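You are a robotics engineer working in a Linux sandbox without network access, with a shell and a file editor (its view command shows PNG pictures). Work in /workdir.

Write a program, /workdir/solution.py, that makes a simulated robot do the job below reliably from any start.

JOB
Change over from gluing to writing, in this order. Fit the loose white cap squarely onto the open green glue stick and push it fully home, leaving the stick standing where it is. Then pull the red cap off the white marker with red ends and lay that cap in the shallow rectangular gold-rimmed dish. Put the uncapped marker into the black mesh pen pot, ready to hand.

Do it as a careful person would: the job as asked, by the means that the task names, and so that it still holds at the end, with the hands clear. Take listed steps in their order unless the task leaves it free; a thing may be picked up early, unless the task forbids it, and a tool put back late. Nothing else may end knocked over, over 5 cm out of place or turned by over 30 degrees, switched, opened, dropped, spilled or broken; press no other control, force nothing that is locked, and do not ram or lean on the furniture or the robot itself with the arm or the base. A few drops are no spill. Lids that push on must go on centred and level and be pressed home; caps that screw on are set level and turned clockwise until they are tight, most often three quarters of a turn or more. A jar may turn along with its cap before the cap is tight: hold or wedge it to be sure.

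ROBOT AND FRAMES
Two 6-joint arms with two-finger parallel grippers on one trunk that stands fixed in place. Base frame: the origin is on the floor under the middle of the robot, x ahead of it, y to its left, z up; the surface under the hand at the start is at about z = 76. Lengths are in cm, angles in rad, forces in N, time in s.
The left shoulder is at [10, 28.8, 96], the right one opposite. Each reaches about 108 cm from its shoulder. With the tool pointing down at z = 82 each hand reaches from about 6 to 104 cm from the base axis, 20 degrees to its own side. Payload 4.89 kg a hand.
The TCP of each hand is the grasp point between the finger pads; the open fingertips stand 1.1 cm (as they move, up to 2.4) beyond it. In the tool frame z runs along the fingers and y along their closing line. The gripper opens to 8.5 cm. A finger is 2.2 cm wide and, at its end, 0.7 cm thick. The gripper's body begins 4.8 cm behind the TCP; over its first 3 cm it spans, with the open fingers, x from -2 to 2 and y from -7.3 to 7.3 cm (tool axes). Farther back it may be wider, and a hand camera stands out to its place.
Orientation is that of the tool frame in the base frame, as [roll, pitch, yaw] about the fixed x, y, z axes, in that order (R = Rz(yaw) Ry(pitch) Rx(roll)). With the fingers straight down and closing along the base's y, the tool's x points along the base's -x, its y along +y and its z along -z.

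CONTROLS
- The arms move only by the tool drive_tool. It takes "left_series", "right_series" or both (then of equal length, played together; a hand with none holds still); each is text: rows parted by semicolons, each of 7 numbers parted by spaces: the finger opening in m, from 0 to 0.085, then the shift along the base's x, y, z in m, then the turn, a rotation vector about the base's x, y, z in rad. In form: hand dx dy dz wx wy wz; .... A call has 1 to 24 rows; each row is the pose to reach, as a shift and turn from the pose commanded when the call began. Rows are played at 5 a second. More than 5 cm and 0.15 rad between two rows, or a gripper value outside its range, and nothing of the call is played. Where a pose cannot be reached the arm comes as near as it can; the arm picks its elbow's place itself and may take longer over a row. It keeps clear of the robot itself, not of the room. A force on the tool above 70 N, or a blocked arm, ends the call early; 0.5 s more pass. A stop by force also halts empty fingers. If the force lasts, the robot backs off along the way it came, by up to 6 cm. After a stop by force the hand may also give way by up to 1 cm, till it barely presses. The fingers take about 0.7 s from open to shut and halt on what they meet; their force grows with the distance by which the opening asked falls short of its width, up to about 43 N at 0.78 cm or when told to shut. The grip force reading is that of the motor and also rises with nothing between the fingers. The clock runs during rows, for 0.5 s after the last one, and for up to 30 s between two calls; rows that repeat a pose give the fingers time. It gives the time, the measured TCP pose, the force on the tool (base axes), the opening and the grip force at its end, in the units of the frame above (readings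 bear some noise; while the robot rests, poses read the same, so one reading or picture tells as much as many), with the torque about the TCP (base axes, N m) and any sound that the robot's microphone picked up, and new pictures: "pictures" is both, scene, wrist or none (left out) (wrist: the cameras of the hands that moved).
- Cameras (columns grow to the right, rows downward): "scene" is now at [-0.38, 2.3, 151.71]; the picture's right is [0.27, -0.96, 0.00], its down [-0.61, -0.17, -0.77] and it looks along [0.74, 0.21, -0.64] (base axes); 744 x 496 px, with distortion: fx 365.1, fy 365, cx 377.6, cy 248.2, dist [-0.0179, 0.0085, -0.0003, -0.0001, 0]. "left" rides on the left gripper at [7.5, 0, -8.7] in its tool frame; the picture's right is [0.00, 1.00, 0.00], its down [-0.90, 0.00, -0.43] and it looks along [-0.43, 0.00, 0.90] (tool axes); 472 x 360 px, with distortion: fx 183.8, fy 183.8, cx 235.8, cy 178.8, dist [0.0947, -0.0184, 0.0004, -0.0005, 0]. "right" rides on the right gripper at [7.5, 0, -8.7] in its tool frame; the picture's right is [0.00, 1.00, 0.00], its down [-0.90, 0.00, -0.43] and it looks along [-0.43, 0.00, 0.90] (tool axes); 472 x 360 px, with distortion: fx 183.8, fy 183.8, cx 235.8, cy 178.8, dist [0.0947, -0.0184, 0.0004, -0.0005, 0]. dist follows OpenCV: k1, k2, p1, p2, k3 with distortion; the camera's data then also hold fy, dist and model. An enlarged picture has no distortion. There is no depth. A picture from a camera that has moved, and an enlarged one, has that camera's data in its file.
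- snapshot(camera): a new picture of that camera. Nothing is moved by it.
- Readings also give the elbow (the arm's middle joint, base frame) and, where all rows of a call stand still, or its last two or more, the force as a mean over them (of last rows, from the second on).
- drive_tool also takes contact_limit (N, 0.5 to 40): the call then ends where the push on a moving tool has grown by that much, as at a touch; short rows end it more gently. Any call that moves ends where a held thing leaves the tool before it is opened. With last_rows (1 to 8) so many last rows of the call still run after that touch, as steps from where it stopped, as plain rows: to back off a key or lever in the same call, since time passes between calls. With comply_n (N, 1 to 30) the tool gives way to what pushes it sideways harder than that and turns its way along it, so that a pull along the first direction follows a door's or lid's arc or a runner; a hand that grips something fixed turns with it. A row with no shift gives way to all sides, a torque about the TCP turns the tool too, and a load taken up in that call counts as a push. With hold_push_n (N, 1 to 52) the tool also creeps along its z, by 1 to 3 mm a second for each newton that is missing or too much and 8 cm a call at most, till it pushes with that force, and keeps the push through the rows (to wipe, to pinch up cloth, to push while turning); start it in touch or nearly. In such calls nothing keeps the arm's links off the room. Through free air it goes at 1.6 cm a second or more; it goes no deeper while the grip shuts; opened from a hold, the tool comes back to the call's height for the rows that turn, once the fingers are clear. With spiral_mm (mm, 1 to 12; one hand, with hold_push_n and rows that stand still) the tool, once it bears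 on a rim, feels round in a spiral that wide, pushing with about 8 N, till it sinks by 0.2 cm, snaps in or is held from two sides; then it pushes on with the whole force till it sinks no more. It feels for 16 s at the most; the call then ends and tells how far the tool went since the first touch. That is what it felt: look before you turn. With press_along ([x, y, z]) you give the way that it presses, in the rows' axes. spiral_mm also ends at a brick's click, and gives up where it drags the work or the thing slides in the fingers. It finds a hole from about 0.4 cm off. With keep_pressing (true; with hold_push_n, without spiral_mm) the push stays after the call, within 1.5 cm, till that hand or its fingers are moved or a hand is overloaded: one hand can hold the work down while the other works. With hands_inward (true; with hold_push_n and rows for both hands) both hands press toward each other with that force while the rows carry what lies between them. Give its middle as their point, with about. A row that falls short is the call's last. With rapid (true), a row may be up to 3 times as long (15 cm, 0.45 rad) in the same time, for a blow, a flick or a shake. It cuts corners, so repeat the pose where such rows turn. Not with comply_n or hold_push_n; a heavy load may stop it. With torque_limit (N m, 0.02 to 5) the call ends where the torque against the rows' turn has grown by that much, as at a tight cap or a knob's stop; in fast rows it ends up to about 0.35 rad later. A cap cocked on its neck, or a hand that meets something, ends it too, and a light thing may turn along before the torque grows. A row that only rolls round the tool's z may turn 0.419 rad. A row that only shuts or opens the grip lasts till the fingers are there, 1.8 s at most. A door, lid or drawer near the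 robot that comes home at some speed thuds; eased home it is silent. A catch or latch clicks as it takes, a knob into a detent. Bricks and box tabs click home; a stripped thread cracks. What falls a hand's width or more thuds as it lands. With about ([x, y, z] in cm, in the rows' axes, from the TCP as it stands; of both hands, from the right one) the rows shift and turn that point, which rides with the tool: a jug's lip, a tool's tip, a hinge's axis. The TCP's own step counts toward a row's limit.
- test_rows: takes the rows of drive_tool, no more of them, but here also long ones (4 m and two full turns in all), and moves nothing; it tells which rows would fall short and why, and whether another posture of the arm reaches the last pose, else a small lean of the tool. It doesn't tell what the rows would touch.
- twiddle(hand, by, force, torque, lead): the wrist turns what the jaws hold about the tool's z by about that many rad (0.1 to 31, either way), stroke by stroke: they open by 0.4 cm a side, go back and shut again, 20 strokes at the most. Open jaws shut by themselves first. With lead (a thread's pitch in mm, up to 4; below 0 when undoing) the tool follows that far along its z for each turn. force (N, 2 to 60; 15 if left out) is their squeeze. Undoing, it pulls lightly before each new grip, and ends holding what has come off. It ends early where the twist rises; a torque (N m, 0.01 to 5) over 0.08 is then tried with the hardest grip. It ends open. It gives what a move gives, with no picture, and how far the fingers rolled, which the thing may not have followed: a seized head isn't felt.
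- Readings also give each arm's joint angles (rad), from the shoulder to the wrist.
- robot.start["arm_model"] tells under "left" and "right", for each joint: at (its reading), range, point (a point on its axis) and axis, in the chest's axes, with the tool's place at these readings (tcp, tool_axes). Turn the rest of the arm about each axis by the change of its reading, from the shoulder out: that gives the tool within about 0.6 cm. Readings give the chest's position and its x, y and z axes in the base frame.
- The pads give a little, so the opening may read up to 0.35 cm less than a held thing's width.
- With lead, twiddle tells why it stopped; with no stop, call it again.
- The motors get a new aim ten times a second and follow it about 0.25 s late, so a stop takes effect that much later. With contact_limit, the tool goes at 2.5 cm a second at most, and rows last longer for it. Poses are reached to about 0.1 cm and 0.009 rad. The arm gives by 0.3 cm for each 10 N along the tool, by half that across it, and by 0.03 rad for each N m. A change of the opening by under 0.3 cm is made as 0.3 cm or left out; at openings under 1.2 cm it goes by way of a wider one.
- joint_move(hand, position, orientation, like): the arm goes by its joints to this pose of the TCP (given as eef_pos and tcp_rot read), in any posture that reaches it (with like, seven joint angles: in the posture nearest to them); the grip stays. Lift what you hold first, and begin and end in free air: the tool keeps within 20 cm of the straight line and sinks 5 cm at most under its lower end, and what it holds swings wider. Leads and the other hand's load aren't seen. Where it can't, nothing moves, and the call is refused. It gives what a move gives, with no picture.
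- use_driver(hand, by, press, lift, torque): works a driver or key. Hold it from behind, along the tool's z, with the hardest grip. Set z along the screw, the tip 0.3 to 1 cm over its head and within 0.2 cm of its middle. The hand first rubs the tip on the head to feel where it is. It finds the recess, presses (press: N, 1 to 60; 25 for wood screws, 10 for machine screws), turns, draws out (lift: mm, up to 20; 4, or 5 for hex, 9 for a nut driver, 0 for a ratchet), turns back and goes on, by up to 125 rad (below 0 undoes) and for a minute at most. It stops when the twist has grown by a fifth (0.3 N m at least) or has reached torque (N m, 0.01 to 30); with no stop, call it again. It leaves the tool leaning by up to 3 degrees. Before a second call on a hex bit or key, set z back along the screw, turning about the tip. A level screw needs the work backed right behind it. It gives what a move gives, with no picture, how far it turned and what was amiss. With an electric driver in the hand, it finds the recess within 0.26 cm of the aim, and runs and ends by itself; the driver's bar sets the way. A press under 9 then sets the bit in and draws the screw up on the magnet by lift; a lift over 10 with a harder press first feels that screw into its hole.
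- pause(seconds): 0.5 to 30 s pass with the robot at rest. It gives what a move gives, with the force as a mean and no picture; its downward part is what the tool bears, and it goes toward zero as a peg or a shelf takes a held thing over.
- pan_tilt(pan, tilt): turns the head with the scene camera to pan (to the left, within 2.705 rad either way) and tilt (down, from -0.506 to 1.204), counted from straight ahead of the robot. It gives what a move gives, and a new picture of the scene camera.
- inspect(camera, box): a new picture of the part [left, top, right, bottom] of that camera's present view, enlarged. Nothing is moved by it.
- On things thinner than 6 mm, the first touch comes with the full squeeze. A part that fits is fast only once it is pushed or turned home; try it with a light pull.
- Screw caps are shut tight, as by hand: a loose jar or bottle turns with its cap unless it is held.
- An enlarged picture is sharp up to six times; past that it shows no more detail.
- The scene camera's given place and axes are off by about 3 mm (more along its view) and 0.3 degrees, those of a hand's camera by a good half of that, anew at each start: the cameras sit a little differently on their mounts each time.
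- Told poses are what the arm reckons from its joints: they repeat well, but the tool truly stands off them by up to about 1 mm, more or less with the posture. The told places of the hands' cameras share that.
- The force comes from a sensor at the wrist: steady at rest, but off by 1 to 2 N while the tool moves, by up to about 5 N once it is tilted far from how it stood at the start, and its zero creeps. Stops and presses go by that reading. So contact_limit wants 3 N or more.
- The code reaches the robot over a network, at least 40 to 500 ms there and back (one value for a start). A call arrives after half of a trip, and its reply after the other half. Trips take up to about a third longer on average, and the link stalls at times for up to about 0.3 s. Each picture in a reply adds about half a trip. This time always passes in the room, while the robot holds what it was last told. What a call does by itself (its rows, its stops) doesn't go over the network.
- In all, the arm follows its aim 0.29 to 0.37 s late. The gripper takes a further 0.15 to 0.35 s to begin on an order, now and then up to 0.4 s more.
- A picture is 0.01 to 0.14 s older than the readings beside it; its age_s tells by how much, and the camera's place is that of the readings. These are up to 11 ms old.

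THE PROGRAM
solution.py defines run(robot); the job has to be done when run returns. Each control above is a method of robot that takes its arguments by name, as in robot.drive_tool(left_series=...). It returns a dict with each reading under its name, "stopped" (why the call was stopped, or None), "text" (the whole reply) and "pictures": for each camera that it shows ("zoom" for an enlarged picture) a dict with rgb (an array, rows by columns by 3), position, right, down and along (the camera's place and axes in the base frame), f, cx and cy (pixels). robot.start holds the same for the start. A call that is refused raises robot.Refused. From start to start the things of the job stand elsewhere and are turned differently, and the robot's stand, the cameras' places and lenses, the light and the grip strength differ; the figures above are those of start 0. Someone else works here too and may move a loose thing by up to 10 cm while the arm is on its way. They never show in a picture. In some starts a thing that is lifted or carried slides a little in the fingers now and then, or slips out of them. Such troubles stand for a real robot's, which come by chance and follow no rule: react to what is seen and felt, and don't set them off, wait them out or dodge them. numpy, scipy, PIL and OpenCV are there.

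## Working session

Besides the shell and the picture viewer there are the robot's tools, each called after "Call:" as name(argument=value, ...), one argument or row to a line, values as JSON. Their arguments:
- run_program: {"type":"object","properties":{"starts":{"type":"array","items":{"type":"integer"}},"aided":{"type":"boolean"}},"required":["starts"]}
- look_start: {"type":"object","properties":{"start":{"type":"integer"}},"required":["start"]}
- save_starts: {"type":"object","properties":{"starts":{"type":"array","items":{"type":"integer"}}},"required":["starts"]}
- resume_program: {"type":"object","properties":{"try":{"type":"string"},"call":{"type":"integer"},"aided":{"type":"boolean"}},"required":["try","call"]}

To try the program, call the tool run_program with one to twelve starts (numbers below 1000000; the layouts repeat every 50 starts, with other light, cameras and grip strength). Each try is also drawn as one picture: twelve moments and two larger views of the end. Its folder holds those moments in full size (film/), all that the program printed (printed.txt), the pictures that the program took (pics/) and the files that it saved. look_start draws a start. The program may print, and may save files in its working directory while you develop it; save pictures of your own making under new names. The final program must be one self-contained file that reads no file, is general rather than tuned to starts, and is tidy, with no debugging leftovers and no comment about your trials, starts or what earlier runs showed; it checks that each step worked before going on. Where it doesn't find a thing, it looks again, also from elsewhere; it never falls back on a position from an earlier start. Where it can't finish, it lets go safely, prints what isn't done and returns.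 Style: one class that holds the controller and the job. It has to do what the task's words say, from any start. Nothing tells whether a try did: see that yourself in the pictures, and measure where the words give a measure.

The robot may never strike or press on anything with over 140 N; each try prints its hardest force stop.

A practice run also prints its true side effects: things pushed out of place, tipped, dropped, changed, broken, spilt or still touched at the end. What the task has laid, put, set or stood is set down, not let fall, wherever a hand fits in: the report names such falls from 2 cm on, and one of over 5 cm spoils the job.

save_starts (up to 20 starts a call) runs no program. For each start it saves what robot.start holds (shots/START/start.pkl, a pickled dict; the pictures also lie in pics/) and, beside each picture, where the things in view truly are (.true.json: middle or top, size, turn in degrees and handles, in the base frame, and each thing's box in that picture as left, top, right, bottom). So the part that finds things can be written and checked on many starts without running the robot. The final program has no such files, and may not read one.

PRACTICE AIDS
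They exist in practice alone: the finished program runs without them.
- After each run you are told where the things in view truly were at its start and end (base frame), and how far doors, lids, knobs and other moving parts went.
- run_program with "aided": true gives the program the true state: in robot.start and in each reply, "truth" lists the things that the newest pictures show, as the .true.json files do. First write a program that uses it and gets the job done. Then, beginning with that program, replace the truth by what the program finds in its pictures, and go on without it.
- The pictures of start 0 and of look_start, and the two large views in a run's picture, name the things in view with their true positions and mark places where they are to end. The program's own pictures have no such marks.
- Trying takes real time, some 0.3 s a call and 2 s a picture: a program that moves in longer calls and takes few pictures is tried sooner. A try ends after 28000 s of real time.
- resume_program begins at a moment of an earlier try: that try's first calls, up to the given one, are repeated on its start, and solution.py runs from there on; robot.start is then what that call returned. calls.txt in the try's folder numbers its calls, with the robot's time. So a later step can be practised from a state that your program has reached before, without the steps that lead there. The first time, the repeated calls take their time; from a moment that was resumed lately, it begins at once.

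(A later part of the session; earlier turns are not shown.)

```bash
cd /workdir && ls && wc -l src/*.py solution.py && cat mk.sh final.sh ed.py
```

```text
__pycache__
e1.py
e2.py
e3.py
e4.py
e5.py
ed.py
final.sh
lg.sh
lib0.py
mk.sh
mont.py
off.py
old
ov.py
p1.py
p2.py
pics
rs.sh
runs
shots
show.sh
sm.sh
solution.py
src
start0
t1.py
t10.py
t11.py
t12.py
t13.py
t14.py
t15.py
t16.py
t17.py
t18.py
t19.py
t2.py
t20.py
t21.py
t22.py
t23.py
t24.py
t25.py
t26.py
t27.py
t28.py
t29.py
t3.py
t30.py
t31.py
t32.py
t33.py
t34.py
t35.py
t36.py
t37.py
t38.py
t39.py
t4.py
t40.py
t41.py
t42.py
t43.py
t44.py
t46.py
t47.py
t48.py
t49.py
t5.py
t50.py
t51.py
t52.py
t53.py
t54.py
t55.py
t56.py
t57.py
t58.py
t59.py
t6.py
t60.py
t61.py
t62.py
t63.py
t64.py
t65.py
t66.py
t67.py
t68.py
t69.py
t7.py
t8.py
t9.py
tab.py
tru.py
v
   178 src/a_head.py
   262 src/b_motion.py
   358 src/c_vision.py
   140 src/d_grip.py
    67 src/d_rod.py
    69 src/e6.py
    34 src/e7.py
    78 src/e8.py
    10 src/e8b.py
    12 src/e9.py
   109 src/e_glue.py
   478 src/f_marker.py
    28 src/g_run.py
     6 src/t_ex.py
     3 src/t_mk.py
     2 src/t_run.py
    18 src/t_tip.py
   108 src/x_dev.py
     6 src/z_resume.py
  1526 solution.py
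  3492 total
#!/bin/bash
cd /workdir/src; cat a_head.py b_motion.py c_vision.py d_grip.py e_glue.py f_marker.py "$@" x_dev.py > ../solution.py; python3 -m py_compile ../solution.py
#!/bin/bash
# the program without its development hooks
cd /workdir/src; cat a_head.py b_motion.py c_vision.py d_grip.py e_glue.py f_marker.py g_run.py | grep -vE '^\s*self\.(log|keep|keep_pair|dev_\w+)\(' > ../solution.py
printf '\n\ndef run(robot):\n    Job(robot).run()\n' >> ../solution.py; python3 -m py_compile ../solution.py; grep -nE "log\(|keep\(|dev_|self\.T\b|self\.err" ../solution.py | grep -v np.log
def sub(f,a,b,n=1):
    s=open('/workdir/src/'+f).read()
    if s.count(a)!=n: print('MISMATCH',f,s.count(a),repr(a[:70])); return
    open('/workdir/src/'+f,'w').write(s.replace(a,b))
```

```bash
cd /workdir && cat src/a_head.py src/b_motion.py
```

```text
import itertools
from collections import namedtuple

import cv2
import numpy as np
from scipy.spatial.transform import Rotation

X, Y, Z = np.eye(3)
ORIGIN = np.zeros(3), np.eye(3)
HANDS = ("left", "right")
OTHER = {"left": "right", "right": "left"}
INWARD = {"left": -1.0, "right": 1.0}
JOINTS = [0, 1, 3, 4, 5, 6]
CAMERA_AXES = ("right", "down", "along")

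# Sizes in cm.
TABLE = 76.0
FINGERTIP = 2.35
FOREARM_R, WRIST_R = 6.0, 5.0
TRUNK_R, FOLDED = 28.0, 2.62  # a wrist nearer to the robot's axis, or an elbow bent more, may meet the robot itself
STICK_R, STICK_H, SEAT, CAPPED_H = 1.25, 8.3, 6.62, 9.35
LID_R, LID_H, LID_DOME = 1.3, 2.7, 0.22
MARKER_R, MARKER_L, TAIL_L, BARREL_END = 0.7, 12.2, 1.15, 9.55
CAP_R, CAP_BORE, CAP_L = 0.8, 0.6, 3.65
PENCIL_R, PENCIL_L, SHAFT = 0.38, 17.2, (2.35, 16.05)
POT_R, POT_H, POT_FLOOR = 4.0, 9.8, 0.7
DISH_HALF, DISH_CORNER, DISH_RIM, DISH_FLOOR = np.array([5.6, 7.9]), 1.5, 78.0, 76.6
CLUTTER = 78.6  # the flat things on the craft mat are no higher than this
HOVER, PARKING = 12.0, 112.0
ATTEMPTS = 15

# The dish lies beyond the fingers' reach, so the marker, held by its tail, carries its loose cap there.
GAP = 1.12  # drawn out this far, the cap is off its seat and only hangs on the nose
THREADED = {"bare marker": MARKER_L - BARREL_END - GAP, "pencil": 2.5}  # how far a carrier's point goes into the cap
DEEP = 3.5  # how far past the dish's rim the nib goes where the arm allows
VIEWS = (-4.5, 5.5)  # the camera looks into the dish from this far to either side of that way

WOOD = np.array([0.15, -0.245])  # the table's red and blue over green, as logarithms


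def unit(v):
    v = np.asarray(v, float)
    return v / np.linalg.norm(v)


def heading(angle, slope=0.0):
    """Unit vector at this azimuth that points down by slope."""
    return np.array([np.cos(angle) * np.cos(slope), np.sin(angle) * np.cos(slope), -np.sin(slope)])


def azimuth(v):
    return np.arctan2(v[1], v[0])


def turn(vector):
    return cv2.Rodrigues(np.asarray(vector, float))[0]


def turn_between(start, end):
    return Rotation.from_matrix(end @ start.T).as_rotvec()


def frame(z, x):
    """Axes with this z and with x as near as may be to the given one."""
    z = unit(z)
    x = unit(x - z * np.dot(x, z))
    return np.column_stack([x, np.cross(z, x), z])


def compose(outer, inner):
    """A pose (place, axes) given within another, in the frame of that other."""
    return outer[0] + outer[1] @ inner[0], outer[1] @ inner[1]


def inverse(pose):
    return -pose[0] @ pose[1], pose[1].T


def at_height(xy, z):
    return np.array([xy[0], xy[1], z], float)


def steps(size, count):
    """Zero and so many steps to either side of it."""
    return size * np.arange(-count, count + 1)


def beads(start, end, radius, count):
    """Spheres (x, y, z, r) in a row."""
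    return np.column_stack([np.linspace(start, end, count), np.full(count, radius)])


def project(picture, points):
    """Pixels of points in a camera's picture."""
    rays = np.atleast_2d(points) - picture["position"]
    flat = np.column_stack([rays @ picture["right"], rays @ picture["down"]])
    flat /= np.maximum(rays @ picture["along"], 1.0)[:, None]
    if picture.get("dist") is not None:
        square = np.minimum((flat ** 2).sum(axis=1, keepdims=True), 3.0)
        flat *= 1 + picture["dist"][0] * square + picture["dist"][1] * square ** 2
    return flat * picture["f"] + [picture["cx"], picture["cy"]]


def circle(count):
    return np.array([heading(angle) for angle in np.linspace(0.01, 2 * np.pi + 0.01, count, endpoint=False)])


RING = circle(24)
Part = namedtuple("Part", "colour outline margin heights radii")
Kind = namedtuple("Kind", "parts radius length postures least_match least_evidence blurs borders",
                  defaults=(10, (0.1, 0.035), ()))
Lane = namedtuple("Lane", "hand nib radius entry way axes slope")


def drum(colour, start, end, radius, end_radius=None, margin=0.4):
    """A round part along a thing's z, with points on its outline and on a margin around it."""
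    end_radius = end_radius or radius
    outline, wider = (np.vstack([(radius + m) * RING + (start - m) * Z, (end_radius + m) * RING + (end + m) * Z])
                      for m in (0, margin))
    return Part(colour, outline, wider, (start, end), (radius, end_radius))


def dish_rim(wider=0.0):
    """Points round the dish, in its own frame."""
    return np.sign(RING) * [*(DISH_HALF - DISH_CORNER), 0] + (DISH_CORNER + wider) * RING


def strokes(segments):
    """Points about 0.25 cm apart on straight edges, and the edges' directions there."""
    rows = [[*point, *unit(end - start)] for start, end in np.array(segments)
            for point in np.linspace(start, end, 4 + int(np.linalg.norm(end - start) / 0.25))[1:-1]]
    return np.hsplit(np.array(rows), 2)


def pad_edges():
    """The edges of the open fingers' pads that a hand's camera sees, in the tool's frame."""
    tip, base, near, far, face, inner, outer = 0.91, -2.55, 1.01, -0.93, 4.24, 4.47, 5.03
    side = [(near, inner, tip), (near, outer, tip), (near, outer, base), (near, inner, base), (near, inner, tip)]
    rim = [(near, face, tip), (far, face, tip), (far, face, base)]
    one = np.array([*zip(side, side[1:]), *zip(rim, rim[1:])])
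    return strokes([*one, *one * [1, -1, 1]])


def lying(radius, count=24):
    """Postures (height, axes) of a round thing on its side."""
    return [(TABLE + radius, frame(way, Z)) for way in circle(count)]


UPRIGHT = [(TABLE, np.eye(3))]
LID_POSTURES = UPRIGHT + [(TABLE + LID_H, frame(-Z, X))] + lying(LID_R, 12)
BODY = [drum("teal", 1.25, SEAT, STICK_R), drum("pale", 0, 1.25, STICK_R)]
TOP = [drum("pale", SEAT, 7.6, 1.0), drum("pale", 7.6, STICK_H - 0.1, 0.86)]
BARREL = [drum("red", 0, TAIL_L, 0.6, 0.68), drum("pale", TAIL_L, BARREL_END, 0.68)]
NOSE = [drum("red", BARREL_END, 10.7, 0.53, margin=0), drum("red", 10.7, MARKER_L, 0.5, 0.08, margin=0)]
PENCIL = [drum("red", *SHAFT, 0.32), drum("pale", 1.0, SHAFT[0], 0.32, margin=0), drum("red", 0.1, 1.0, 0.32, margin=0)]
# For each end of a rod: where along it its red has a border, and on which side of that the red is.
MARKER_ENDS = [(TAIL_L, -1)], [(BARREL_END, 1)]
PENCIL_ENDS = [(1.0, -1), (SHAFT[0], 1)], [(SHAFT[1], -1)]
KINDS = {
    "stick": Kind(BODY + TOP, STICK_R, STICK_H, UPRIGHT, 0.3),
    "capped stick": Kind(BODY + [drum("pale", SEAT, CAPPED_H - LID_DOME, LID_R)], LID_R, CAPPED_H, UPRIGHT, 0.3),
    "lid": Kind([drum("pale", 0, LID_H - LID_DOME, LID_R, margin=0.7), drum("grey", -0.01, 0, 1.0, margin=0)],
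                LID_R, LID_H, UPRIGHT, 0.5),
    "marker": Kind([drum("red", BARREL_END, BARREL_END + CAP_L, 0.78)] + BARREL, CAP_R, BARREL_END + CAP_L,
                   lying(0.75), 0.4, borders=MARKER_ENDS),
    "bare marker": Kind(BARREL + NOSE, MARKER_R, MARKER_L, lying(MARKER_R), 0.4, borders=MARKER_ENDS),
    "pencil": Kind(PENCIL, PENCIL_R, PENCIL_L, lying(PENCIL_R, 72), 0.12, 70, borders=PENCIL_ENDS),
    "cap": Kind([drum("red", 0, CAP_L, CAP_R), drum("red", -0.01, 0, CAP_BORE, margin=0)],
                CAP_R, CAP_L, lying(CAP_R), 0.5),
    "pot": Kind([drum("dark", 0, POT_H, POT_R, margin=2.5)], POT_R, POT_H, UPRIGHT, -0.1, 55, (0.4, 0.2)),
    "dish": Kind([Part("grey", dish_rim(-0.2), dish_rim(1.0), (), ())], 0.0, 0.0, [(DISH_RIM, np.eye(3))], 0.4, 55, (0.25, 0.1)),
}


class Trouble(Exception):
    """A step did not work."""


class Job:
    def __init__(self, robot):
        self.robot = robot
        self.last = robot.start
        self.opening = {hand: 8.5 for hand in HANDS}
        self.things = {}  # poses of the things that stand or lie free, by name
        self.held = {}  # for a hand: the name of what it holds and its pose in the tool's frame
        self.marker = "marker"  # its name, which changes when the cap comes off
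        self.carrier = None  # the rod, hand and grip that bring the red cap to the dish
        self.cap_loose = False  # whether that cap is off the marker and not yet on its carrier
        self.pencil_place = None  # where the pencil belongs, while it is borrowed
        self.heard = ""
        pictures = robot.start["pictures"]
        self.grey = {camera: self.balance(picture) for camera, picture in pictures.items()}
        self.mounts = {hand: self.carried(pictures[hand], inverse(self.pose(hand))) for hand in HANDS}
        self.mount_error = {hand: self.calibrate(hand, pictures[hand]) for hand in HANDS}
        self.head = pictures["scene"]
        model = robot.start["arm_model"]["right"]
        points = np.array(model["point"])[JOINTS]
        across = unit(model["axis"][1])
        self.limits = np.array(model["range"])[JOINTS]
        self.root = points[0] + np.round(robot.start["chest position"])
        self.upper = np.linalg.norm(np.cross(points[2] - points[1], across))
        self.fore = np.linalg.norm(np.cross(points[3] - points[2], across))
        self.fore_offset = (points[3] - points[0]) @ across
        self.offset = (points[4] - points[0]) @ across
        self.knuckle = abs((points[5] - points[4]) @ unit(model["axis"][5]))
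        self.tool = (model["tcp"] - points[4]) @ unit(model["tool_axes"][2])

    # ---- kinematics: the left arm is the mirror image of the right one ----

    def chain(self, hand, q):
        """Tool pose and the points shoulder, elbow, wrist 1, 2 and 3 at joint angles q."""
        ahead, side = heading(q[0]), heading(q[0] + np.pi / 2)
        shoulder = self.root + self.fore_offset * side
        elbow = shoulder + self.upper * (np.sin(q[1]) * ahead + np.cos(q[1]) * Z)
        wrist1 = elbow + self.fore * (np.sin(q[1] + q[2]) * ahead + np.cos(q[1] + q[2]) * Z)
        wrist2 = wrist1 + (self.offset - self.fore_offset) * side
        pitch = q[3] - q[1] - q[2]
        knuckle = np.cos(pitch) * ahead + np.sin(pitch) * Z
        z = np.sin(q[4]) * (np.sin(pitch) * ahead - np.cos(pitch) * Z) + np.cos(q[4]) * side
        x = -np.cos(q[5]) * knuckle - np.sin(q[5]) * np.cross(z, knuckle)
        wrist3 = wrist2 + self.knuckle * knuckle
        mirror = np.array([1.0, INWARD[hand], 1.0])
        points = np.array([shoulder, elbow, wrist1, wrist2, wrist3]) * mirror
        return (wrist3 + self.tool * z) * mirror, frame(z * mirror, x * mirror), points

    def solve(self, hand, p, R, bend=0.09):
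        """Joint angles for a tool pose, with the elbow up and bent by at least bend; else None."""
        mirror = np.array([1.0, INWARD[hand], 1.0])
        z, x = R[:, 2] * mirror, R[:, 0] * mirror
        wrist3 = p * mirror - self.tool * z - self.root
        swing = azimuth(wrist3) - np.arcsin(min(1.0, self.offset / np.hypot(*wrist3[:2])))
        ahead, side = heading(swing), heading(swing + np.pi / 2)
        yaw = np.arccos(np.clip(z @ side, -1, 1))
        pitch = np.arctan2(z @ ahead, -z[2])
        knuckle = np.cos(pitch) * ahead + np.sin(pitch) * Z
        wrist1 = wrist3 - self.knuckle * knuckle
        out, up = wrist1 @ ahead, wrist1[2]
        cosine = (out ** 2 + up ** 2 - self.upper ** 2 - self.fore ** 2) / (2 * self.upper * self.fore)
        cramped = np.sin(yaw) < 0.3 or np.hypot(*(wrist3 + self.root)[:2]) < TRUNK_R
        if cramped or not np.cos(FOLDED) < cosine <= np.cos(bend):
            return None
        elbow = np.arccos(cosine)
        lift = np.arctan2(out, up) - np.arctan2(self.fore * np.sin(elbow), self.upper + self.fore * cosine)
        roll = np.arctan2(-x @ np.cross(z, knuckle), -x @ knuckle)
        q = np.array([swing, lift, elbow, pitch + lift + elbow, yaw, roll])
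        return q if np.all((q > self.limits[:, 0] + 0.02) & (q < self.limits[:, 1] - 0.02)) else None

    def pose(self, hand):
        angles = self.last[hand + "_tcp_rot"]
        return np.array(self.last[hand + "_eef_pos"]), Rotation.from_euler("xyz", angles).as_matrix()

    def joints(self, hand):
        return np.array(self.last[hand + "_joint angles"])[JOINTS]

    def shoulder(self, hand):
        return self.root * [1.0, INWARD[hand], 1.0]

    def outward(self, hand, point):
        """Azimuth from this arm's shoulder to a point."""
        return azimuth(point - self.shoulder(hand))

    # ---- clearance ----

    def hand_spheres(self, hand, p, R, opening=None):
        half = (self.opening[hand] if opening is None else opening) / 2
        rows = [beads([0, 0, -11.5], [0, 0, -self.tool], 4.2, 6),
                beads([4.0, 0, -9.7], [8.0, 0, -9.7], 2.6, 3)]
        for s in (-1, 1):
            rows += [beads([x, s * (half + 0.45), 1.85], [x, s * (half + 0.7), -1.5], 0.55, 4) for x in (-0.6, 0.6)]
            rows += [beads([0, s * (half + 1.0), -3.0], [0, s * (4.7 + 0.22 * half), -6.6], 1.6, 4),
                     beads([0, 0, -6.8], [0, s * (4.4 + 0.22 * half), -7.5], 2.0, 4)]
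        if hand in self.held:
            name, (foot, axes) = self.held[hand]
            rows.append(beads(foot + 0.5 * axes[:, 2], foot + KINDS[name].length * axes[:, 2],
                              KINDS[name].radius, 10))
        spheres = np.vstack(rows)
        return np.column_stack([spheres[:, :3] @ R.T + p, spheres[:, 3]])

    def arm_spheres(self, hand, q, opening=None):
        p, R, (shoulder, elbow, wrist1, wrist2, wrist3) = self.chain(hand, q)
        side = unit(wrist2 - wrist1)
        return np.vstack([beads(shoulder + 13 * side, elbow + 13 * side, 7.0, 9),
                          beads(elbow, wrist1, FOREARM_R, 21),
                          beads(wrist1, wrist2, WRIST_R, 6),
                          beads(wrist2, wrist3, WRIST_R, 5),
                          beads(wrist2, wrist2 + 0.28 * (wrist2 - wrist3), 4.4, 2),
                          self.hand_spheres(hand, p, R, opening)])

    def posts(self, skip):
        """The things on the table as upright cylinders (x, y, radius, top)."""
        rows = [[0, 0, 0, 0]]
        for name, (p, R) in self.things.items():
            if name not in skip:
                radius, length, lean = KINDS[name].radius, KINDS[name].length, np.hypot(*R[:2, 2])
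                for x, y, z in np.linspace(p, p + length * R[:, 2], 2 + int(length * lean)):
                    rows.append([x, y, radius, z + radius * lean])
        return np.array(rows)

    def clearance(self, spheres, skip=(), floor=-100.0):
        """Least gap between spheres and the things on the table, and a floor at this height."""
        posts = self.posts(skip)
        aside = np.linalg.norm(spheres[:, None, :2] - posts[:, :2], axis=2) - posts[:, 2]
        above = spheres[:, None, 2] - posts[:, 3]
        gaps = np.hypot(np.maximum(aside, 0), np.maximum(above, 0)) + np.minimum(np.maximum(aside, above), 0)
        return np.min(np.minimum(gaps.min(axis=1), spheres[:, 2] - floor) - spheres[:, 3])

    @staticmethod
    def apart(one, two):
        distance = np.linalg.norm(one[:, None, :3] - two[None, :, :3], axis=2)
        return np.min(distance - one[:, None, 3] - two[None, :, 3])

    # ---- motion ----

    def call(self, name, **arguments):
        reply = getattr(self.robot, name)(**arguments)
        if "left_eef_pos" in reply:
            self.last = reply
        self.heard += "".join(line for line in reply["text"].splitlines() if "heard" in line)
        return reply

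    def play(self, paths, may_stop=False, **options):
        """Drive the hands through lists of poses, one pose a row."""
        total, done = max(len(path) for path in paths.values()), 0
        while done < total:
            base = {hand: self.pose(hand) for hand in paths}
            rows = []
            while len(rows) < 24 and done < total:
                row = {}
                for hand, path in paths.items():
                    p, R = path[min(done, len(path) - 1)]
                    row[hand] = [self.opening[hand] / 100, *(p - base[hand][0]) / 100, *turn_between(base[hand][1], R)]
                if max(np.linalg.norm(values[4:]) for values in row.values()) > 2.0:
                    break
                rows.append(row)
                done += 1
            series = {hand + "_series": ";".join(" ".join("%.5f" % v for v in row[hand]) for row in rows)
                      for hand in paths}
            reply = self.call("drive_tool", pictures="none", **series, **options)
            for hand, (name, _) in list(self.held.items()):
                gone = "(%s hand): the held thing left" % hand in (reply["stopped"] or "")
                if gone or reply[hand + "_width"] < 0.8 * KINDS[name].radius:
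                    del self.held[hand]
                    raise Trouble("the %s slipped out of the fingers" % name)
            if reply["stopped"]:
                if may_stop:
                    break
                raise Trouble(reply["stopped"])
            for hand in paths:
                missing = np.linalg.norm(self.pose(hand)[0] - base[hand][0] - 100 * np.array(rows[-1][hand][1:4]))
                self.log('short %.2f' % missing) if 'out of reach' in reply['text'] else 0
                if missing > 1.0 and hand + " hand out of reach" in reply["text"]:
                    raise Trouble("the %s arm falls short" % hand)
        return reply

    @staticmethod
    def sample(curve, step=4.0, swivel=0.125):
        """Poses along curve(0..1), easing in and out, no farther apart than step and swivel."""
        marks = np.linspace(0, 1, 41)
        poses = [curve(u) for u in marks]
        cost = np.cumsum([0] + [max(np.linalg.norm(a[0] - b[0]) / step,
                                    np.linalg.norm(turn_between(a[1], b[1])) / swivel, 1e-6)
                                for a, b in zip(poses, poses[1:])])
        count = int(np.ceil(cost[-1])) + 2
        pace = np.minimum(1, np.minimum(np.arange(1, count + 1), np.arange(count, 0, -1)) / 2.5)
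        return [curve(u) for u in np.interp(np.cumsum(pace) / pace.sum() * cost[-1], cost, marks)]

    def line(self, start, end, step=4.0, swivel=0.125):
        spin = turn_between(start[1], end[1])
        return self.sample(lambda u: (start[0] + u * (end[0] - start[0]), turn(u * spin) @ start[1]), step, swivel)

    def arc(self, hand, start, end, step=4.0, swivel=0.125):
        return self.sample(lambda u: self.chain(hand, start + u * (end - start))[:2], step, swivel)

    def move(self, hand, p, R=None, step=3.0, swivel=0.125, **options):
        now = self.pose(hand)
        return self.play({hand: self.line(now, (p, now[1] if R is None else R), step, swivel)}, **options)

    def shift(self, hand, by, step=3.0, **options):
        return self.move(hand, self.pose(hand)[0] + by, step=step, **options)

    def fingers(self, hand, opening):
        self.opening[hand] = opening
        self.play({hand: [self.pose(hand)]}, may_stop=True)
        return self.last[hand + "_width"]

    def raised(self, hand, q, rise):
        """Joint angles with the tool higher by rise, drawn toward the shoulder as far as that takes."""
        p, R, _ = self.chain(hand, q)
        back = -heading(self.outward(hand, p))
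        found = (self.solve(hand, p + rise * Z + draw * back, R, 0.3) for draw in range(0, 40, 3))
        return next((angles for angles in found if angles is not None), q)

    def travel(self, hand, p, R, step=4.0, swivel=0.125):
        """Go to a pose in free air by the joints, on a way that clears the things and the other arm."""
        start, goal = self.joints(hand), self.solve(hand, p, R)
        if goal is None:
            raise Trouble("a pose is out of the %s arm's reach" % hand)
        other = self.arm_spheres(OTHER[hand], self.joints(OTHER[hand]))

        def room(q):
            spheres = self.arm_spheres(hand, q)
            return min(self.clearance(spheres, floor=TABLE + 3), self.apart(spheres, other))

        def least_room(way):
            return min(room(q) for a, b in zip(way, way[1:])
                       for q in np.linspace(a, b, 3 + int(np.abs(b - a).max() / 0.08)))

        if room(goal) < 0:
            raise Trouble("something is in the %s arm's way" % hand)
        ways = [[start, goal]]
        for rise in (6, 14, 24):
            first, second = self.raised(hand, start, rise), self.raised(hand, goal, rise)
            ways += [[start, first, goal], [start, second, goal], [start, first, second, goal]]
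        for inward in (0.2, 0.45):
            aside = np.array([inward, 0, 0, 0, 0, 0])
            ways.append([start, self.raised(hand, start, 10) - aside, self.raised(hand, goal, 10) - aside, goal])
        needed = min(2.5, room(start) - 0.2, room(goal) - 0.2)
        way = next((way for way in ways if least_room(way) >= needed), None)
        if way is None:
            way = max(ways, key=least_room)
            if least_room(way) < min(needed, 0.5):
                raise Trouble("there is no clear way for the %s arm" % hand)
        path = [pose for a, b in zip(way, way[1:]) for pose in self.arc(hand, a, b, step, swivel)]
        self.play({hand: path[:-1] + [(p, R)]})

    def park(self, hand):
        spot = np.array([36.0, -66.0 * INWARD[hand], PARKING])
        if np.linalg.norm(self.pose(hand)[0] - spot) > 2:
            self.travel(hand, spot, frame(-Z, -X))

    def rise(self, hand):
        if self.pose(hand)[0][2] < PARKING - HOVER:
            self.move(hand, *self.chain(hand, self.raised(hand, self.joints(hand), HOVER))[:2], step=2.0)

    def withdraw(self, hand):
        """Take an empty hand back the way its fingers point, and out of the way."""
        p, R = self.pose(hand)
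        if p[2] < PARKING - 1:
            self.move(hand, p - 6 * R[:, 2], step=2.0)
        self.park(hand)
```

```bash
cd /workdir && cat src/c_vision.py
```

```text
    # ---- seeing ----

    @staticmethod
    def tones(picture):
        """Red over green, blue over green and brightness of each pixel, as logarithms."""
        logs = np.log(cv2.GaussianBlur(picture["rgb"].astype(np.float32), (0, 0), 0.7) + 4)
        return np.dstack([logs[..., 0] - logs[..., 1], logs[..., 2] - logs[..., 1], logs.mean(axis=2)])

    @staticmethod
    def pixels(image, places):
        """An image's values at these places; zero outside of it."""
        return cv2.remap(image, np.float32(places)[:, None], None, cv2.INTER_LINEAR)[:, 0]

    def balance(self, picture):
        """The tones that grey has in this camera, judged by the table's wood: the commonest bright tint on it."""
        spots = np.array([[x, y, TABLE] for x in range(46, 90, 2) for y in range(-60, 70, 2)])
        samples = self.pixels(self.tones(picture), project(picture, spots))
        bright = samples[:, 2] > np.percentile(samples[:, 2], 90) - 0.7
        samples = samples[bright & (np.hypot(*(samples[:, :2] - WOOD).T) < 0.55)]
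        alike = np.linalg.norm(samples[:, None, :2] - samples[:, :2], axis=2) < 0.05
        return np.median(samples[alike[alike.sum(axis=1).argmax()]], axis=0) - [*WOOD, 0]

    def classify(self, camera, picture):
        """Add to a picture its tones and how well each pixel matches each colour, from -1 to 1."""
        tones = self.tones(picture) - self.grey[camera].astype(np.float32)
        red, blue, light = np.moveaxis(tones, 2, 0)
        wood = np.hypot(red - WOOD[0], blue - WOOD[1]) < 0.07
        if wood.mean() > 0.15:
            light = light - np.percentile(light[wood], 60)
        tint = np.hypot(red, blue)
        scores = {"red": (red - 1.5 * np.abs(blue) - 0.3) / 0.15,
                  "teal": np.minimum(-red - 0.03 - np.maximum(blue + 0.12, 0) * 0.7, 0.12 - blue) / 0.08,
                  "pale": np.minimum((0.165 - np.hypot(red - 0.015, blue + 0.025)) / 0.04, (light + 1.1) / 0.15),
                  "grey": np.minimum((0.22 - tint) / 0.08, (light + 1.3) / 0.2),
                  "dark": np.minimum((-0.2 - light) / 0.12, (0.4 - tint) / 0.08)}
        return dict(picture, tones=tones, colours={name: np.clip(score, -1, 1) for name, score in scores.items()})

    @staticmethod
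    def carried(picture, pose):
        """A camera's data, with its place and axes carried along by a pose."""
        axes = {axis: pose[1] @ picture[axis] for axis in CAMERA_AXES}
        return dict(picture, position=pose[0] + pose[1] @ picture["position"], **axes)

    def look(self, camera, points=None):
        """A classified picture of all that a camera sees, or an enlarged one of these points."""
        if points is None:
            picture = self.call("snapshot", camera=camera)["pictures"][camera]
        else:
            view = self.head if camera == "scene" else self.carried(self.mounts[camera], self.pose(camera))
            size = np.array(view["rgb"].shape[1::-1])
            pixels = project(view, points)
            half = size / 2 * np.clip(np.max((np.ptp(pixels, axis=0) + 24) / size), 1 / 6, 0.8)
            middle = np.clip((pixels.min(axis=0) + pixels.max(axis=0)) / 2, half, size - half)
            box = [int(edge) for edge in (*(middle - half), *(middle + half))]
            picture = self.call("inspect", camera=camera, box=box)["pictures"]["zoom"]
        if camera in HANDS:
            picture = dict(picture, position=picture["position"] + self.pose(camera)[1] @ self.mount_error[camera])
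        return self.classify(camera, picture)

    def calibrate(self, hand, picture):
        """How far a hand's camera sits off its told place, in the tool's frame, judged by the open fingers."""
        picture, pose = self.classify(hand, picture), self.pose(hand)
        for blur in (0.14, 0.05):
            score = self.edge_scorer(pad_edges(), pose, picture, blur)
            pose = self.climb(score, pose, (X, Y, Z), (), 0.0, blur, 0.004)
        return (self.pose(hand)[0] - pose[0]) @ pose[1]

    @staticmethod
    def outline(name, pose):
        return np.vstack([part.outline for part in KINDS[name].parts]) @ pose[1].T + pose[0]

    @staticmethod
    def paint(image, pixels, value):
        cv2.fillConvexPoly(image, cv2.convexHull(np.round(16 * pixels).astype(np.int32)), value, cv2.LINE_8, 4)

    def match(self, name, pose, picture, hidden=()):
        """How well a thing's colours at a pose explain a picture: the score and the most that it could be."""
        p, R = pose
        eye = (picture["position"] - p) @ R
        parts = sorted(KINDS[name].parts, key=lambda part: -np.linalg.norm(part.outline.mean(axis=0) - eye))
        margins = [project(picture, part.margin @ R.T + p) for part in parts]
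        outlines = [project(picture, part.outline @ R.T + p) for part in parts]
        low = np.maximum(np.vstack(margins).min(axis=0).astype(int), 0)
        high = np.minimum(np.vstack(margins).max(axis=0).astype(int) + 2, picture["rgb"].shape[1::-1])
        if np.any(high <= low):
            return 0.0, 1.0
        labels = np.zeros((high - low)[::-1], np.uint8)
        for label, pixels in enumerate(margins + outlines + [project(picture, points) for points in hidden], 1):
            self.paint(labels, pixels - low, label)
        score, most = 0.0, 1 + 0.15 * cv2.contourArea(cv2.convexHull(np.float32(np.vstack(outlines))))
        for label, part in enumerate(parts, 1):
            colour = picture["colours"][part.colour][low[1]:high[1], low[0]:high[0]]
            inside = colour[labels == label + len(parts)]
            score += inside.sum() - 1.5 * np.maximum(colour[labels == label], 0).sum()
            most += np.abs(inside).sum()
        return 1.15 * score, most

    def edges(self, name, pose, picture, hidden):
        """Points on those edges of a thing that show, and the edges' directions, in its own frame."""
        if name == "dish":
            return strokes(list(zip(dish_rim(), np.roll(dish_rim(), -1, axis=0))))
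        p, R = pose
        eye, parts, ring = (picture["position"] - p) @ R, KINDS[name].parts, circle(48)
        points, tangents = strokes([
            np.outer(part.radii, heading(azimuth(eye) + side)) + np.outer(part.heights, Z) for part in parts
            for side in np.array([1, -1]) * np.arccos(min(1.0, part.radii[0] / np.hypot(*eye[:2])))])
        rims = [radius * ring + height * Z for part in parts for height, radius in zip(part.heights, part.radii)]
        points, tangents = np.vstack([points] + rims), np.vstack([tangents] + [np.cross(Z, ring)] * len(rims))
        rays = (eye - points) / np.linalg.norm(eye - points, axis=1, keepdims=True)
        x, y, z = np.moveaxis(points[:, None] + np.geomspace(0.05, 14, 40)[:, None] * rays[:, None], 2, 0)
        covered = sum(np.hypot(x, y) < np.interp(z, part.heights, part.radii, 0, 0) - 0.01 for part in parts)
        free = np.ones(picture["rgb"].shape[:2], np.float32)
        for other in hidden:
            self.paint(free, project(picture, other), 0)
        free = self.pixels(cv2.erode(free, np.ones((7, 7))), project(picture, points @ R.T + p))
        shown = ~covered.any(axis=1) & (free > 0.5)
        return points[shown], tangents[shown]

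    def edge_scorer(self, edges, pose, picture, blur):
        """A function that tells how much evidence a picture gives for these edges at a pose near this one."""
        points, tangents = edges
        if len(points) < 10:
            return lambda _: 0.0
        before, after = (project(picture, (points + reach * tangents) @ pose[1].T + pose[0]) for reach in (0, 0.05))
        normals = (after - before)[:, ::-1] * [1, -1] / (np.linalg.norm(after - before, axis=1, keepdims=True) + 1e-9)
        sigma = max(0.7, blur * picture["f"] / np.linalg.norm(pose[0] - picture["position"]))
        smooth = cv2.GaussianBlur(picture["tones"] * np.float32([1, 1, 0.3]), (0, 0), sigma)
        slopes = [2.5 * sigma * slope for slope in np.gradient(smooth, axis=(1, 0))]

        def score(trial):
            pixels = project(picture, points @ trial[1].T + trial[0])
            rightward, downward = (self.pixels(slope, pixels) for slope in slopes)
            across = np.linalg.norm(rightward * normals[:, :1] + downward * normals[:, 1:], axis=1)
            along = np.linalg.norm(rightward * normals[:, 1:] - downward * normals[:, :1], axis=1)
            step = np.maximum(across - along, 0)
            return np.sum(step / (step + 0.07) - 0.2)
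        return score

    @staticmethod
    def climb(score, pose, shifts, turns, half, step, finest):
        """Shift a thing along the given axes, and turn it about the point half along its z, to its best score."""
        moves = np.array([[*v, 0, 0, 0] for v in shifts] + [[0, 0, 0, *v / (half or 6.0)] for v in turns])

        def moved(amounts):
            move = amounts @ moves
            R = turn(move[3:]) @ pose[1]
            return pose[0] + move[:3] + half * (pose[1] - R)[:, 2], R

        axes = np.eye(len(moves))
        single = [sign * axis for axis in axes for sign in (1, -1)]
        double = [a * s + b * t for a, b in itertools.combinations(axes, 2) for s in (0.7, -0.7) for t in (0.7, -0.7)]
        best, value = np.zeros(len(moves)), score(pose)
        for _ in range(120):
            for ways in (single, double):
                trials = [(score(moved(best + step * way)), best + step * way) for way in ways]
                result, amounts = max(trials, key=lambda trial: trial[0], default=(value, best))
                if result > value:
                    best, value = amounts, result
                    break
            else:
                step /= 2
                if step < finest:
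                    break
        return moved(best)

    def fit(self, name, pose, pictures, shifts=(X, Y), turns=(), hidden=(), guesses=()):
        """Fit a thing to pictures by its colours and its edges; gives its pose and the two scores."""
        def colours(trial):
            return np.sum([self.match(name, trial, picture, hidden) for picture in pictures], axis=0)

        def climb(score, start, step, finest):
            return self.climb(score, start, shifts, turns, KINDS[name].length / 2, step, finest)

        def evidence(near, blur):
            scorers = [self.edge_scorer(self.edges(name, near, picture, hidden), near, picture, blur)
                       for picture in pictures]
            return lambda trial: sum(scorer(trial) for scorer in scorers)

        if guesses:
            pose = max(guesses, key=evidence(pose, 0.05))
        else:
            pose = climb(lambda trial: colours(trial)[0], pose, 0.5, 0.03)
        for blur in KINDS[name].blurs:
            score = evidence(pose, blur)
            pose = climb(score, pose, blur, blur / 10)
        return pose, np.divide(*colours(pose)), score(pose)

    def finger_outlines(self, hand):
        """Corners of the finger pads, with the rim of shade that they throw on what they hold, and of their links."""
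        p, R = self.pose(hand)
        half = self.last[hand + "_width"] / 2
        pad = list(itertools.product((-1.1, 1.1), (0.85 * half, half + 0.8), (-4.0, FINGERTIP)))
        link = [(x, y, z) for x in (-1.5, 1.5) for y, z in ((half + 0.3, -1), (half + 2.6, -1.5), (7, -7), (0.6, -6))]
        return [(np.array(corners) * [1, side, 1]) @ R.T + p for corners in (pad, link) for side in (1, -1)]

    def note_hold(self, hand, name, pose):
        """Note how a thing at this pose lies between the fingers, which centre it."""
        foot, axes = compose(inverse(self.pose(hand)), pose)
        self.held[hand] = name, (foot * [1, 0, 1], frame(axes[:, 2] * [1, 0, 1], axes[:, 0]))

    def border_slide(self, picture, border, across, beside):
        """How far along across the red begins, from where it should; infinite where that does not show."""
        offsets = steps(0.05, 70)
        lines = [project(picture, border + side * beside + np.outer(offsets, across)) for side in steps(0.21, 2)]
        red = np.mean([self.pixels(picture["colours"]["red"], line) > 0 for line in lines], axis=0)
        rise = np.correlate(np.pad(np.minimum(2 * red, 1), 8, "edge"), np.sign(steps(1, 8)) / 8, "valid")
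        best = np.argmax(rise * (1 - 0.1 * np.abs(offsets)))
        self.dev_seen(offsets[best], rise[best])
        return offsets[best] if rise[best] > 0.2 else np.inf

    def check_rod(self, hand, slack=0.33):
        """Follow a slide of a marker or pencil in the fingers by the borders of its red; gives how far these moved."""
        (p, R), name, (foot, axes) = self.pose(hand), self.held[hand][0], self.in_hand(hand)
        y, way, radius = R[:, 1], axes[:, 2], min(KINDS[name].radius, MARKER_R)
        up, pivot = np.cross(y, way), foot + (p + 1.8 * R[:, 2] - foot) @ way * way
        picture = self.look(hand, np.vstack([self.outline(name, (foot + side * up, axes)) for side in (-2, 2)]))
        effects, slides, likely = [np.zeros(3)], [0.0], np.array([0.4, 0.6, 0.15])
        # The other hand, or the gloss on a pencil that is held in its middle, hides where its red ends.
        point_hidden = name == "pencil" and (OTHER[hand] in self.held or (p - foot) @ way > 3)
        for end in KINDS[name].borders[:1 if point_hidden else 2]:
            found = []
            for height, reddening in end:
                border = foot + height * way + radius * frame(way, picture["position"] - foot)[:, 0]
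                across = frame(border - picture["position"], reddening * way)[:, 0]
                effect = likely * ([up, way, np.cross(y, border - pivot)] @ across)
                found.append((self.border_slide(picture, border, across, radius * y), effect))
            slide, effect = min(found, key=lambda each: abs(each[0]))
            if np.isfinite(slide):
                effects.append(effect)
                slides.append(slide)
        if np.abs(slides).max() <= slack:
            return 0.0
        raised, drawn, angle = likely * np.linalg.lstsq(effects, slides, rcond=0.05)[0]
        self.note_hold(hand, name, compose((pivot + raised * up + drawn * way, turn(angle * y)), (foot - pivot, axes)))
        return np.abs(slides).max()

    def check_lid(self, hand, picture):
        """Measure how the lid lies between the fingers."""
        foot, axes = self.in_hand(hand)
        x, _, z = self.pose(hand)[1].T
        hidden = [self.outline("stick", self.things["stick"]), *self.finger_outlines(hand)]
        guesses = [(foot + a * x + b * z, axes) for a, b in itertools.product(steps(0.05, 14), steps(0.1, 12))]
        pose, quality, evidence = self.fit("lid", (foot, axes), [picture], (x, z), (), hidden, guesses)
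        if (quality < KINDS["lid"].least_match and evidence < 6) or np.linalg.norm(pose[0] - foot) > 0.55:
            raise Trouble("the lid has slid in the fingers")
        self.note_hold(hand, "lid", pose)

    def candidates(self, name, picture, zone, hidden, count):
        """A thing's likeliest poses in a zone (x from, x to, y from, y to)."""
        part = KINDS[name].parts[0]
        key, pitch = part.outline.mean(axis=0), max(min(0.8, 1.15 * KINDS[name].radius), np.ptp(part.outline[:, 0]) / 6)
        colour = picture["colours"][part.colour]
        grid = np.array(list(itertools.product(np.arange(*zone[:2], pitch), np.arange(*zone[2:], pitch), [0])))
        found = []
        for height, R in KINDS[name].postures:
            for spots in np.array_split(grid + (height + (R @ key)[2]) * Z, 4):
                for spot in spots[self.pixels(colour, project(picture, spots)) > 0]:
                    quality = np.divide(*self.match(name, (spot - R @ key, R), picture, hidden))
                    found.append((quality, len(found), spot, R))
        kept = []
        for _, _, spot, R in sorted(found, reverse=True):
            if len(kept) < count and all(np.linalg.norm(spot - other) > 4 * pitch for other, _ in kept):
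                kept.append((spot, R))
        return [(spot - R @ key, R) for spot, R in kept]

    def others(self, name, camera):
        """Outlines of the other solid things in a camera's view, whose pixels say nothing about this one."""
        known = {**self.things, **{self.held[hand][0]: self.in_hand(hand) for hand in self.held}}
        solid = [self.outline(other, pose) for other, pose in known.items() if other not in (name, "pot", "dish")]
        return solid + (self.finger_outlines(camera) if camera in HANDS else [])

    def measure(self, name, camera, pose):
        """Fit a resting thing near this pose to an enlarged picture, and note it if it matches."""
        picture, starts = self.look(camera, self.outline(name, pose)), [pose]
        if name == "lid":
            starts = [(at_height(pose[0] + LID_H / 2 * (pose[1] - R)[:, 2], height), R) for height, R in LID_POSTURES]
        elif name == "cap" and abs(unit(picture["position"] - pose[0]) @ pose[1][:, 2]) > 0.75:
            starts.append(compose(pose, (CAP_L * Z, frame(-Z, X))))
        elif name in ("bare marker", "pencil"):
            shaft = max((part.heights for part in KINDS[name].parts), key=np.ptp)
            starts = [compose(pose, ((slide + end) * Z, axes)) for slide in steps(2.3, name == "pencil")
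                      for end, axes in ((0, np.eye(3)), (sum(shaft), frame(-Z, X)))]
        fits = []
        for p, R in starts:
            shifts, turns = ((X, Y), [Z] * (name == "dish")) if abs(R[2, 2]) > 0.5 else (R.T[1:], [Z])
            fits.append(self.fit(name, (p, R), [picture], shifts, turns, self.others(name, camera)))
        # A lid or cap counts as showing its mouth only where the bore's edge is plain to see.
        doubt = {"lid": 22, "cap": 33}.get(name)
        merits = [evidence - doubt * ((picture["position"] - p) @ R[:, 2] < 0) if doubt else evidence + 150 * quality
                  for (p, R), quality, evidence in fits]
        pose, quality, evidence = fits[np.argmax(merits)]
        self.dev_fitted(pose, quality, evidence)
        if quality < KINDS[name].least_match or evidence < KINDS[name].least_evidence:
            return False
        self.things[name] = pose
        return True

    def find(self, name, camera, zone):
        """Search a zone in a camera's view; the thin pencil shows only where that is enlarged."""
        corners = np.array(list(itertools.product(zone[:2], zone[2:], [TABLE]))) if name == "pencil" else None
        count = 10 if name in ("pot", "dish") else 4
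        poses = self.candidates(name, self.look(camera, corners), zone, self.others(name, camera), count)
        return any(self.measure(name, camera, pose) for pose in poses)

    def look_from_above(self, hand, point):
        """Bring an empty hand's camera over a point, or as near to it as the arm reaches."""
        self.park(OTHER[hand])
        bearing = self.outward(hand, point)
        for pitch, back in zip(np.radians([90, 75, 60, 45, 45]), (0, 10, 19, 27, 34)):
            R = frame(heading(bearing, pitch), -heading(bearing) if pitch > 1.4 else Z)
            p = at_height(point, 96) - back * heading(bearing)
            if self.solve(hand, p, R, 0.25) is not None:
                self.opening[hand] = 8.5
                return self.travel(hand, p, R)
        raise Trouble("the %s hand cannot look at that place" % hand)

    def locate(self, name):
        """Search for a thing with the head's camera, then with those of the empty hands; tells whether it was seen."""
        zone = (100, 142, -25, 25) if name == "dish" else (34, 116, -66, 66)
        pieces = [(x, x + 42, y, y + 44) for x in (76, 34) for y in (-22, -66, 22)] if name == "pencil" else [zone]
        before = self.things.pop(name, None)
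        if (before and self.measure(name, "scene", before)) or any(self.find(name, "scene", each) for each in pieces):
            return True
        for x, y in [(112, 0)] if name == "dish" else [(58, 28), (84, 20), (84, -20), (58, -28), (56, 0)]:
            hand = "left" if y > 0 else "right"
            if not self.held:
                self.look_from_above(hand, np.array([x, y, TABLE]))
                if self.find(name, hand, zone):
                    self.park(hand)
                    return True
        return False

    def survey(self, *names):
        for hand in HANDS:
            self.park(hand)
        self.head = self.call("pan_tilt", pan=0.0, tilt=0.75)["pictures"]["scene"]
        self.things = {name: pose for name, pose in self.things.items() if name in names}
        for name in names:
            if not self.locate(name):
                raise Trouble("the %s is not to be seen" % name)

    def spot(self, name, hand):
        """Measure a thing anew with a hand's camera, where it was or near there; tells whether it was seen."""
        zone = np.add.outer(self.things[name][0][:2], np.array([-1, 1]) * (14 + KINDS[name].length)).ravel()
        return self.measure(name, hand, self.things[name]) or self.find(name, hand, zone)

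    def confirm(self, name, hand):
        """Make sure of a thing's place; gives how far it is from where it was taken to be."""
        before = self.outline(name, self.things[name])
        if not self.spot(name, hand):
            raise Trouble("the %s is no longer where it was" % name)
        return np.linalg.norm(self.outline(name, self.things[name]) - before, axis=1).max()

    def look_closely(self, name):
        hand = "left" if self.things[name][0][1] > -8 else "right"
        self.look_from_above(hand, self.things[name][0])
        self.confirm(name, hand)
        return hand
```

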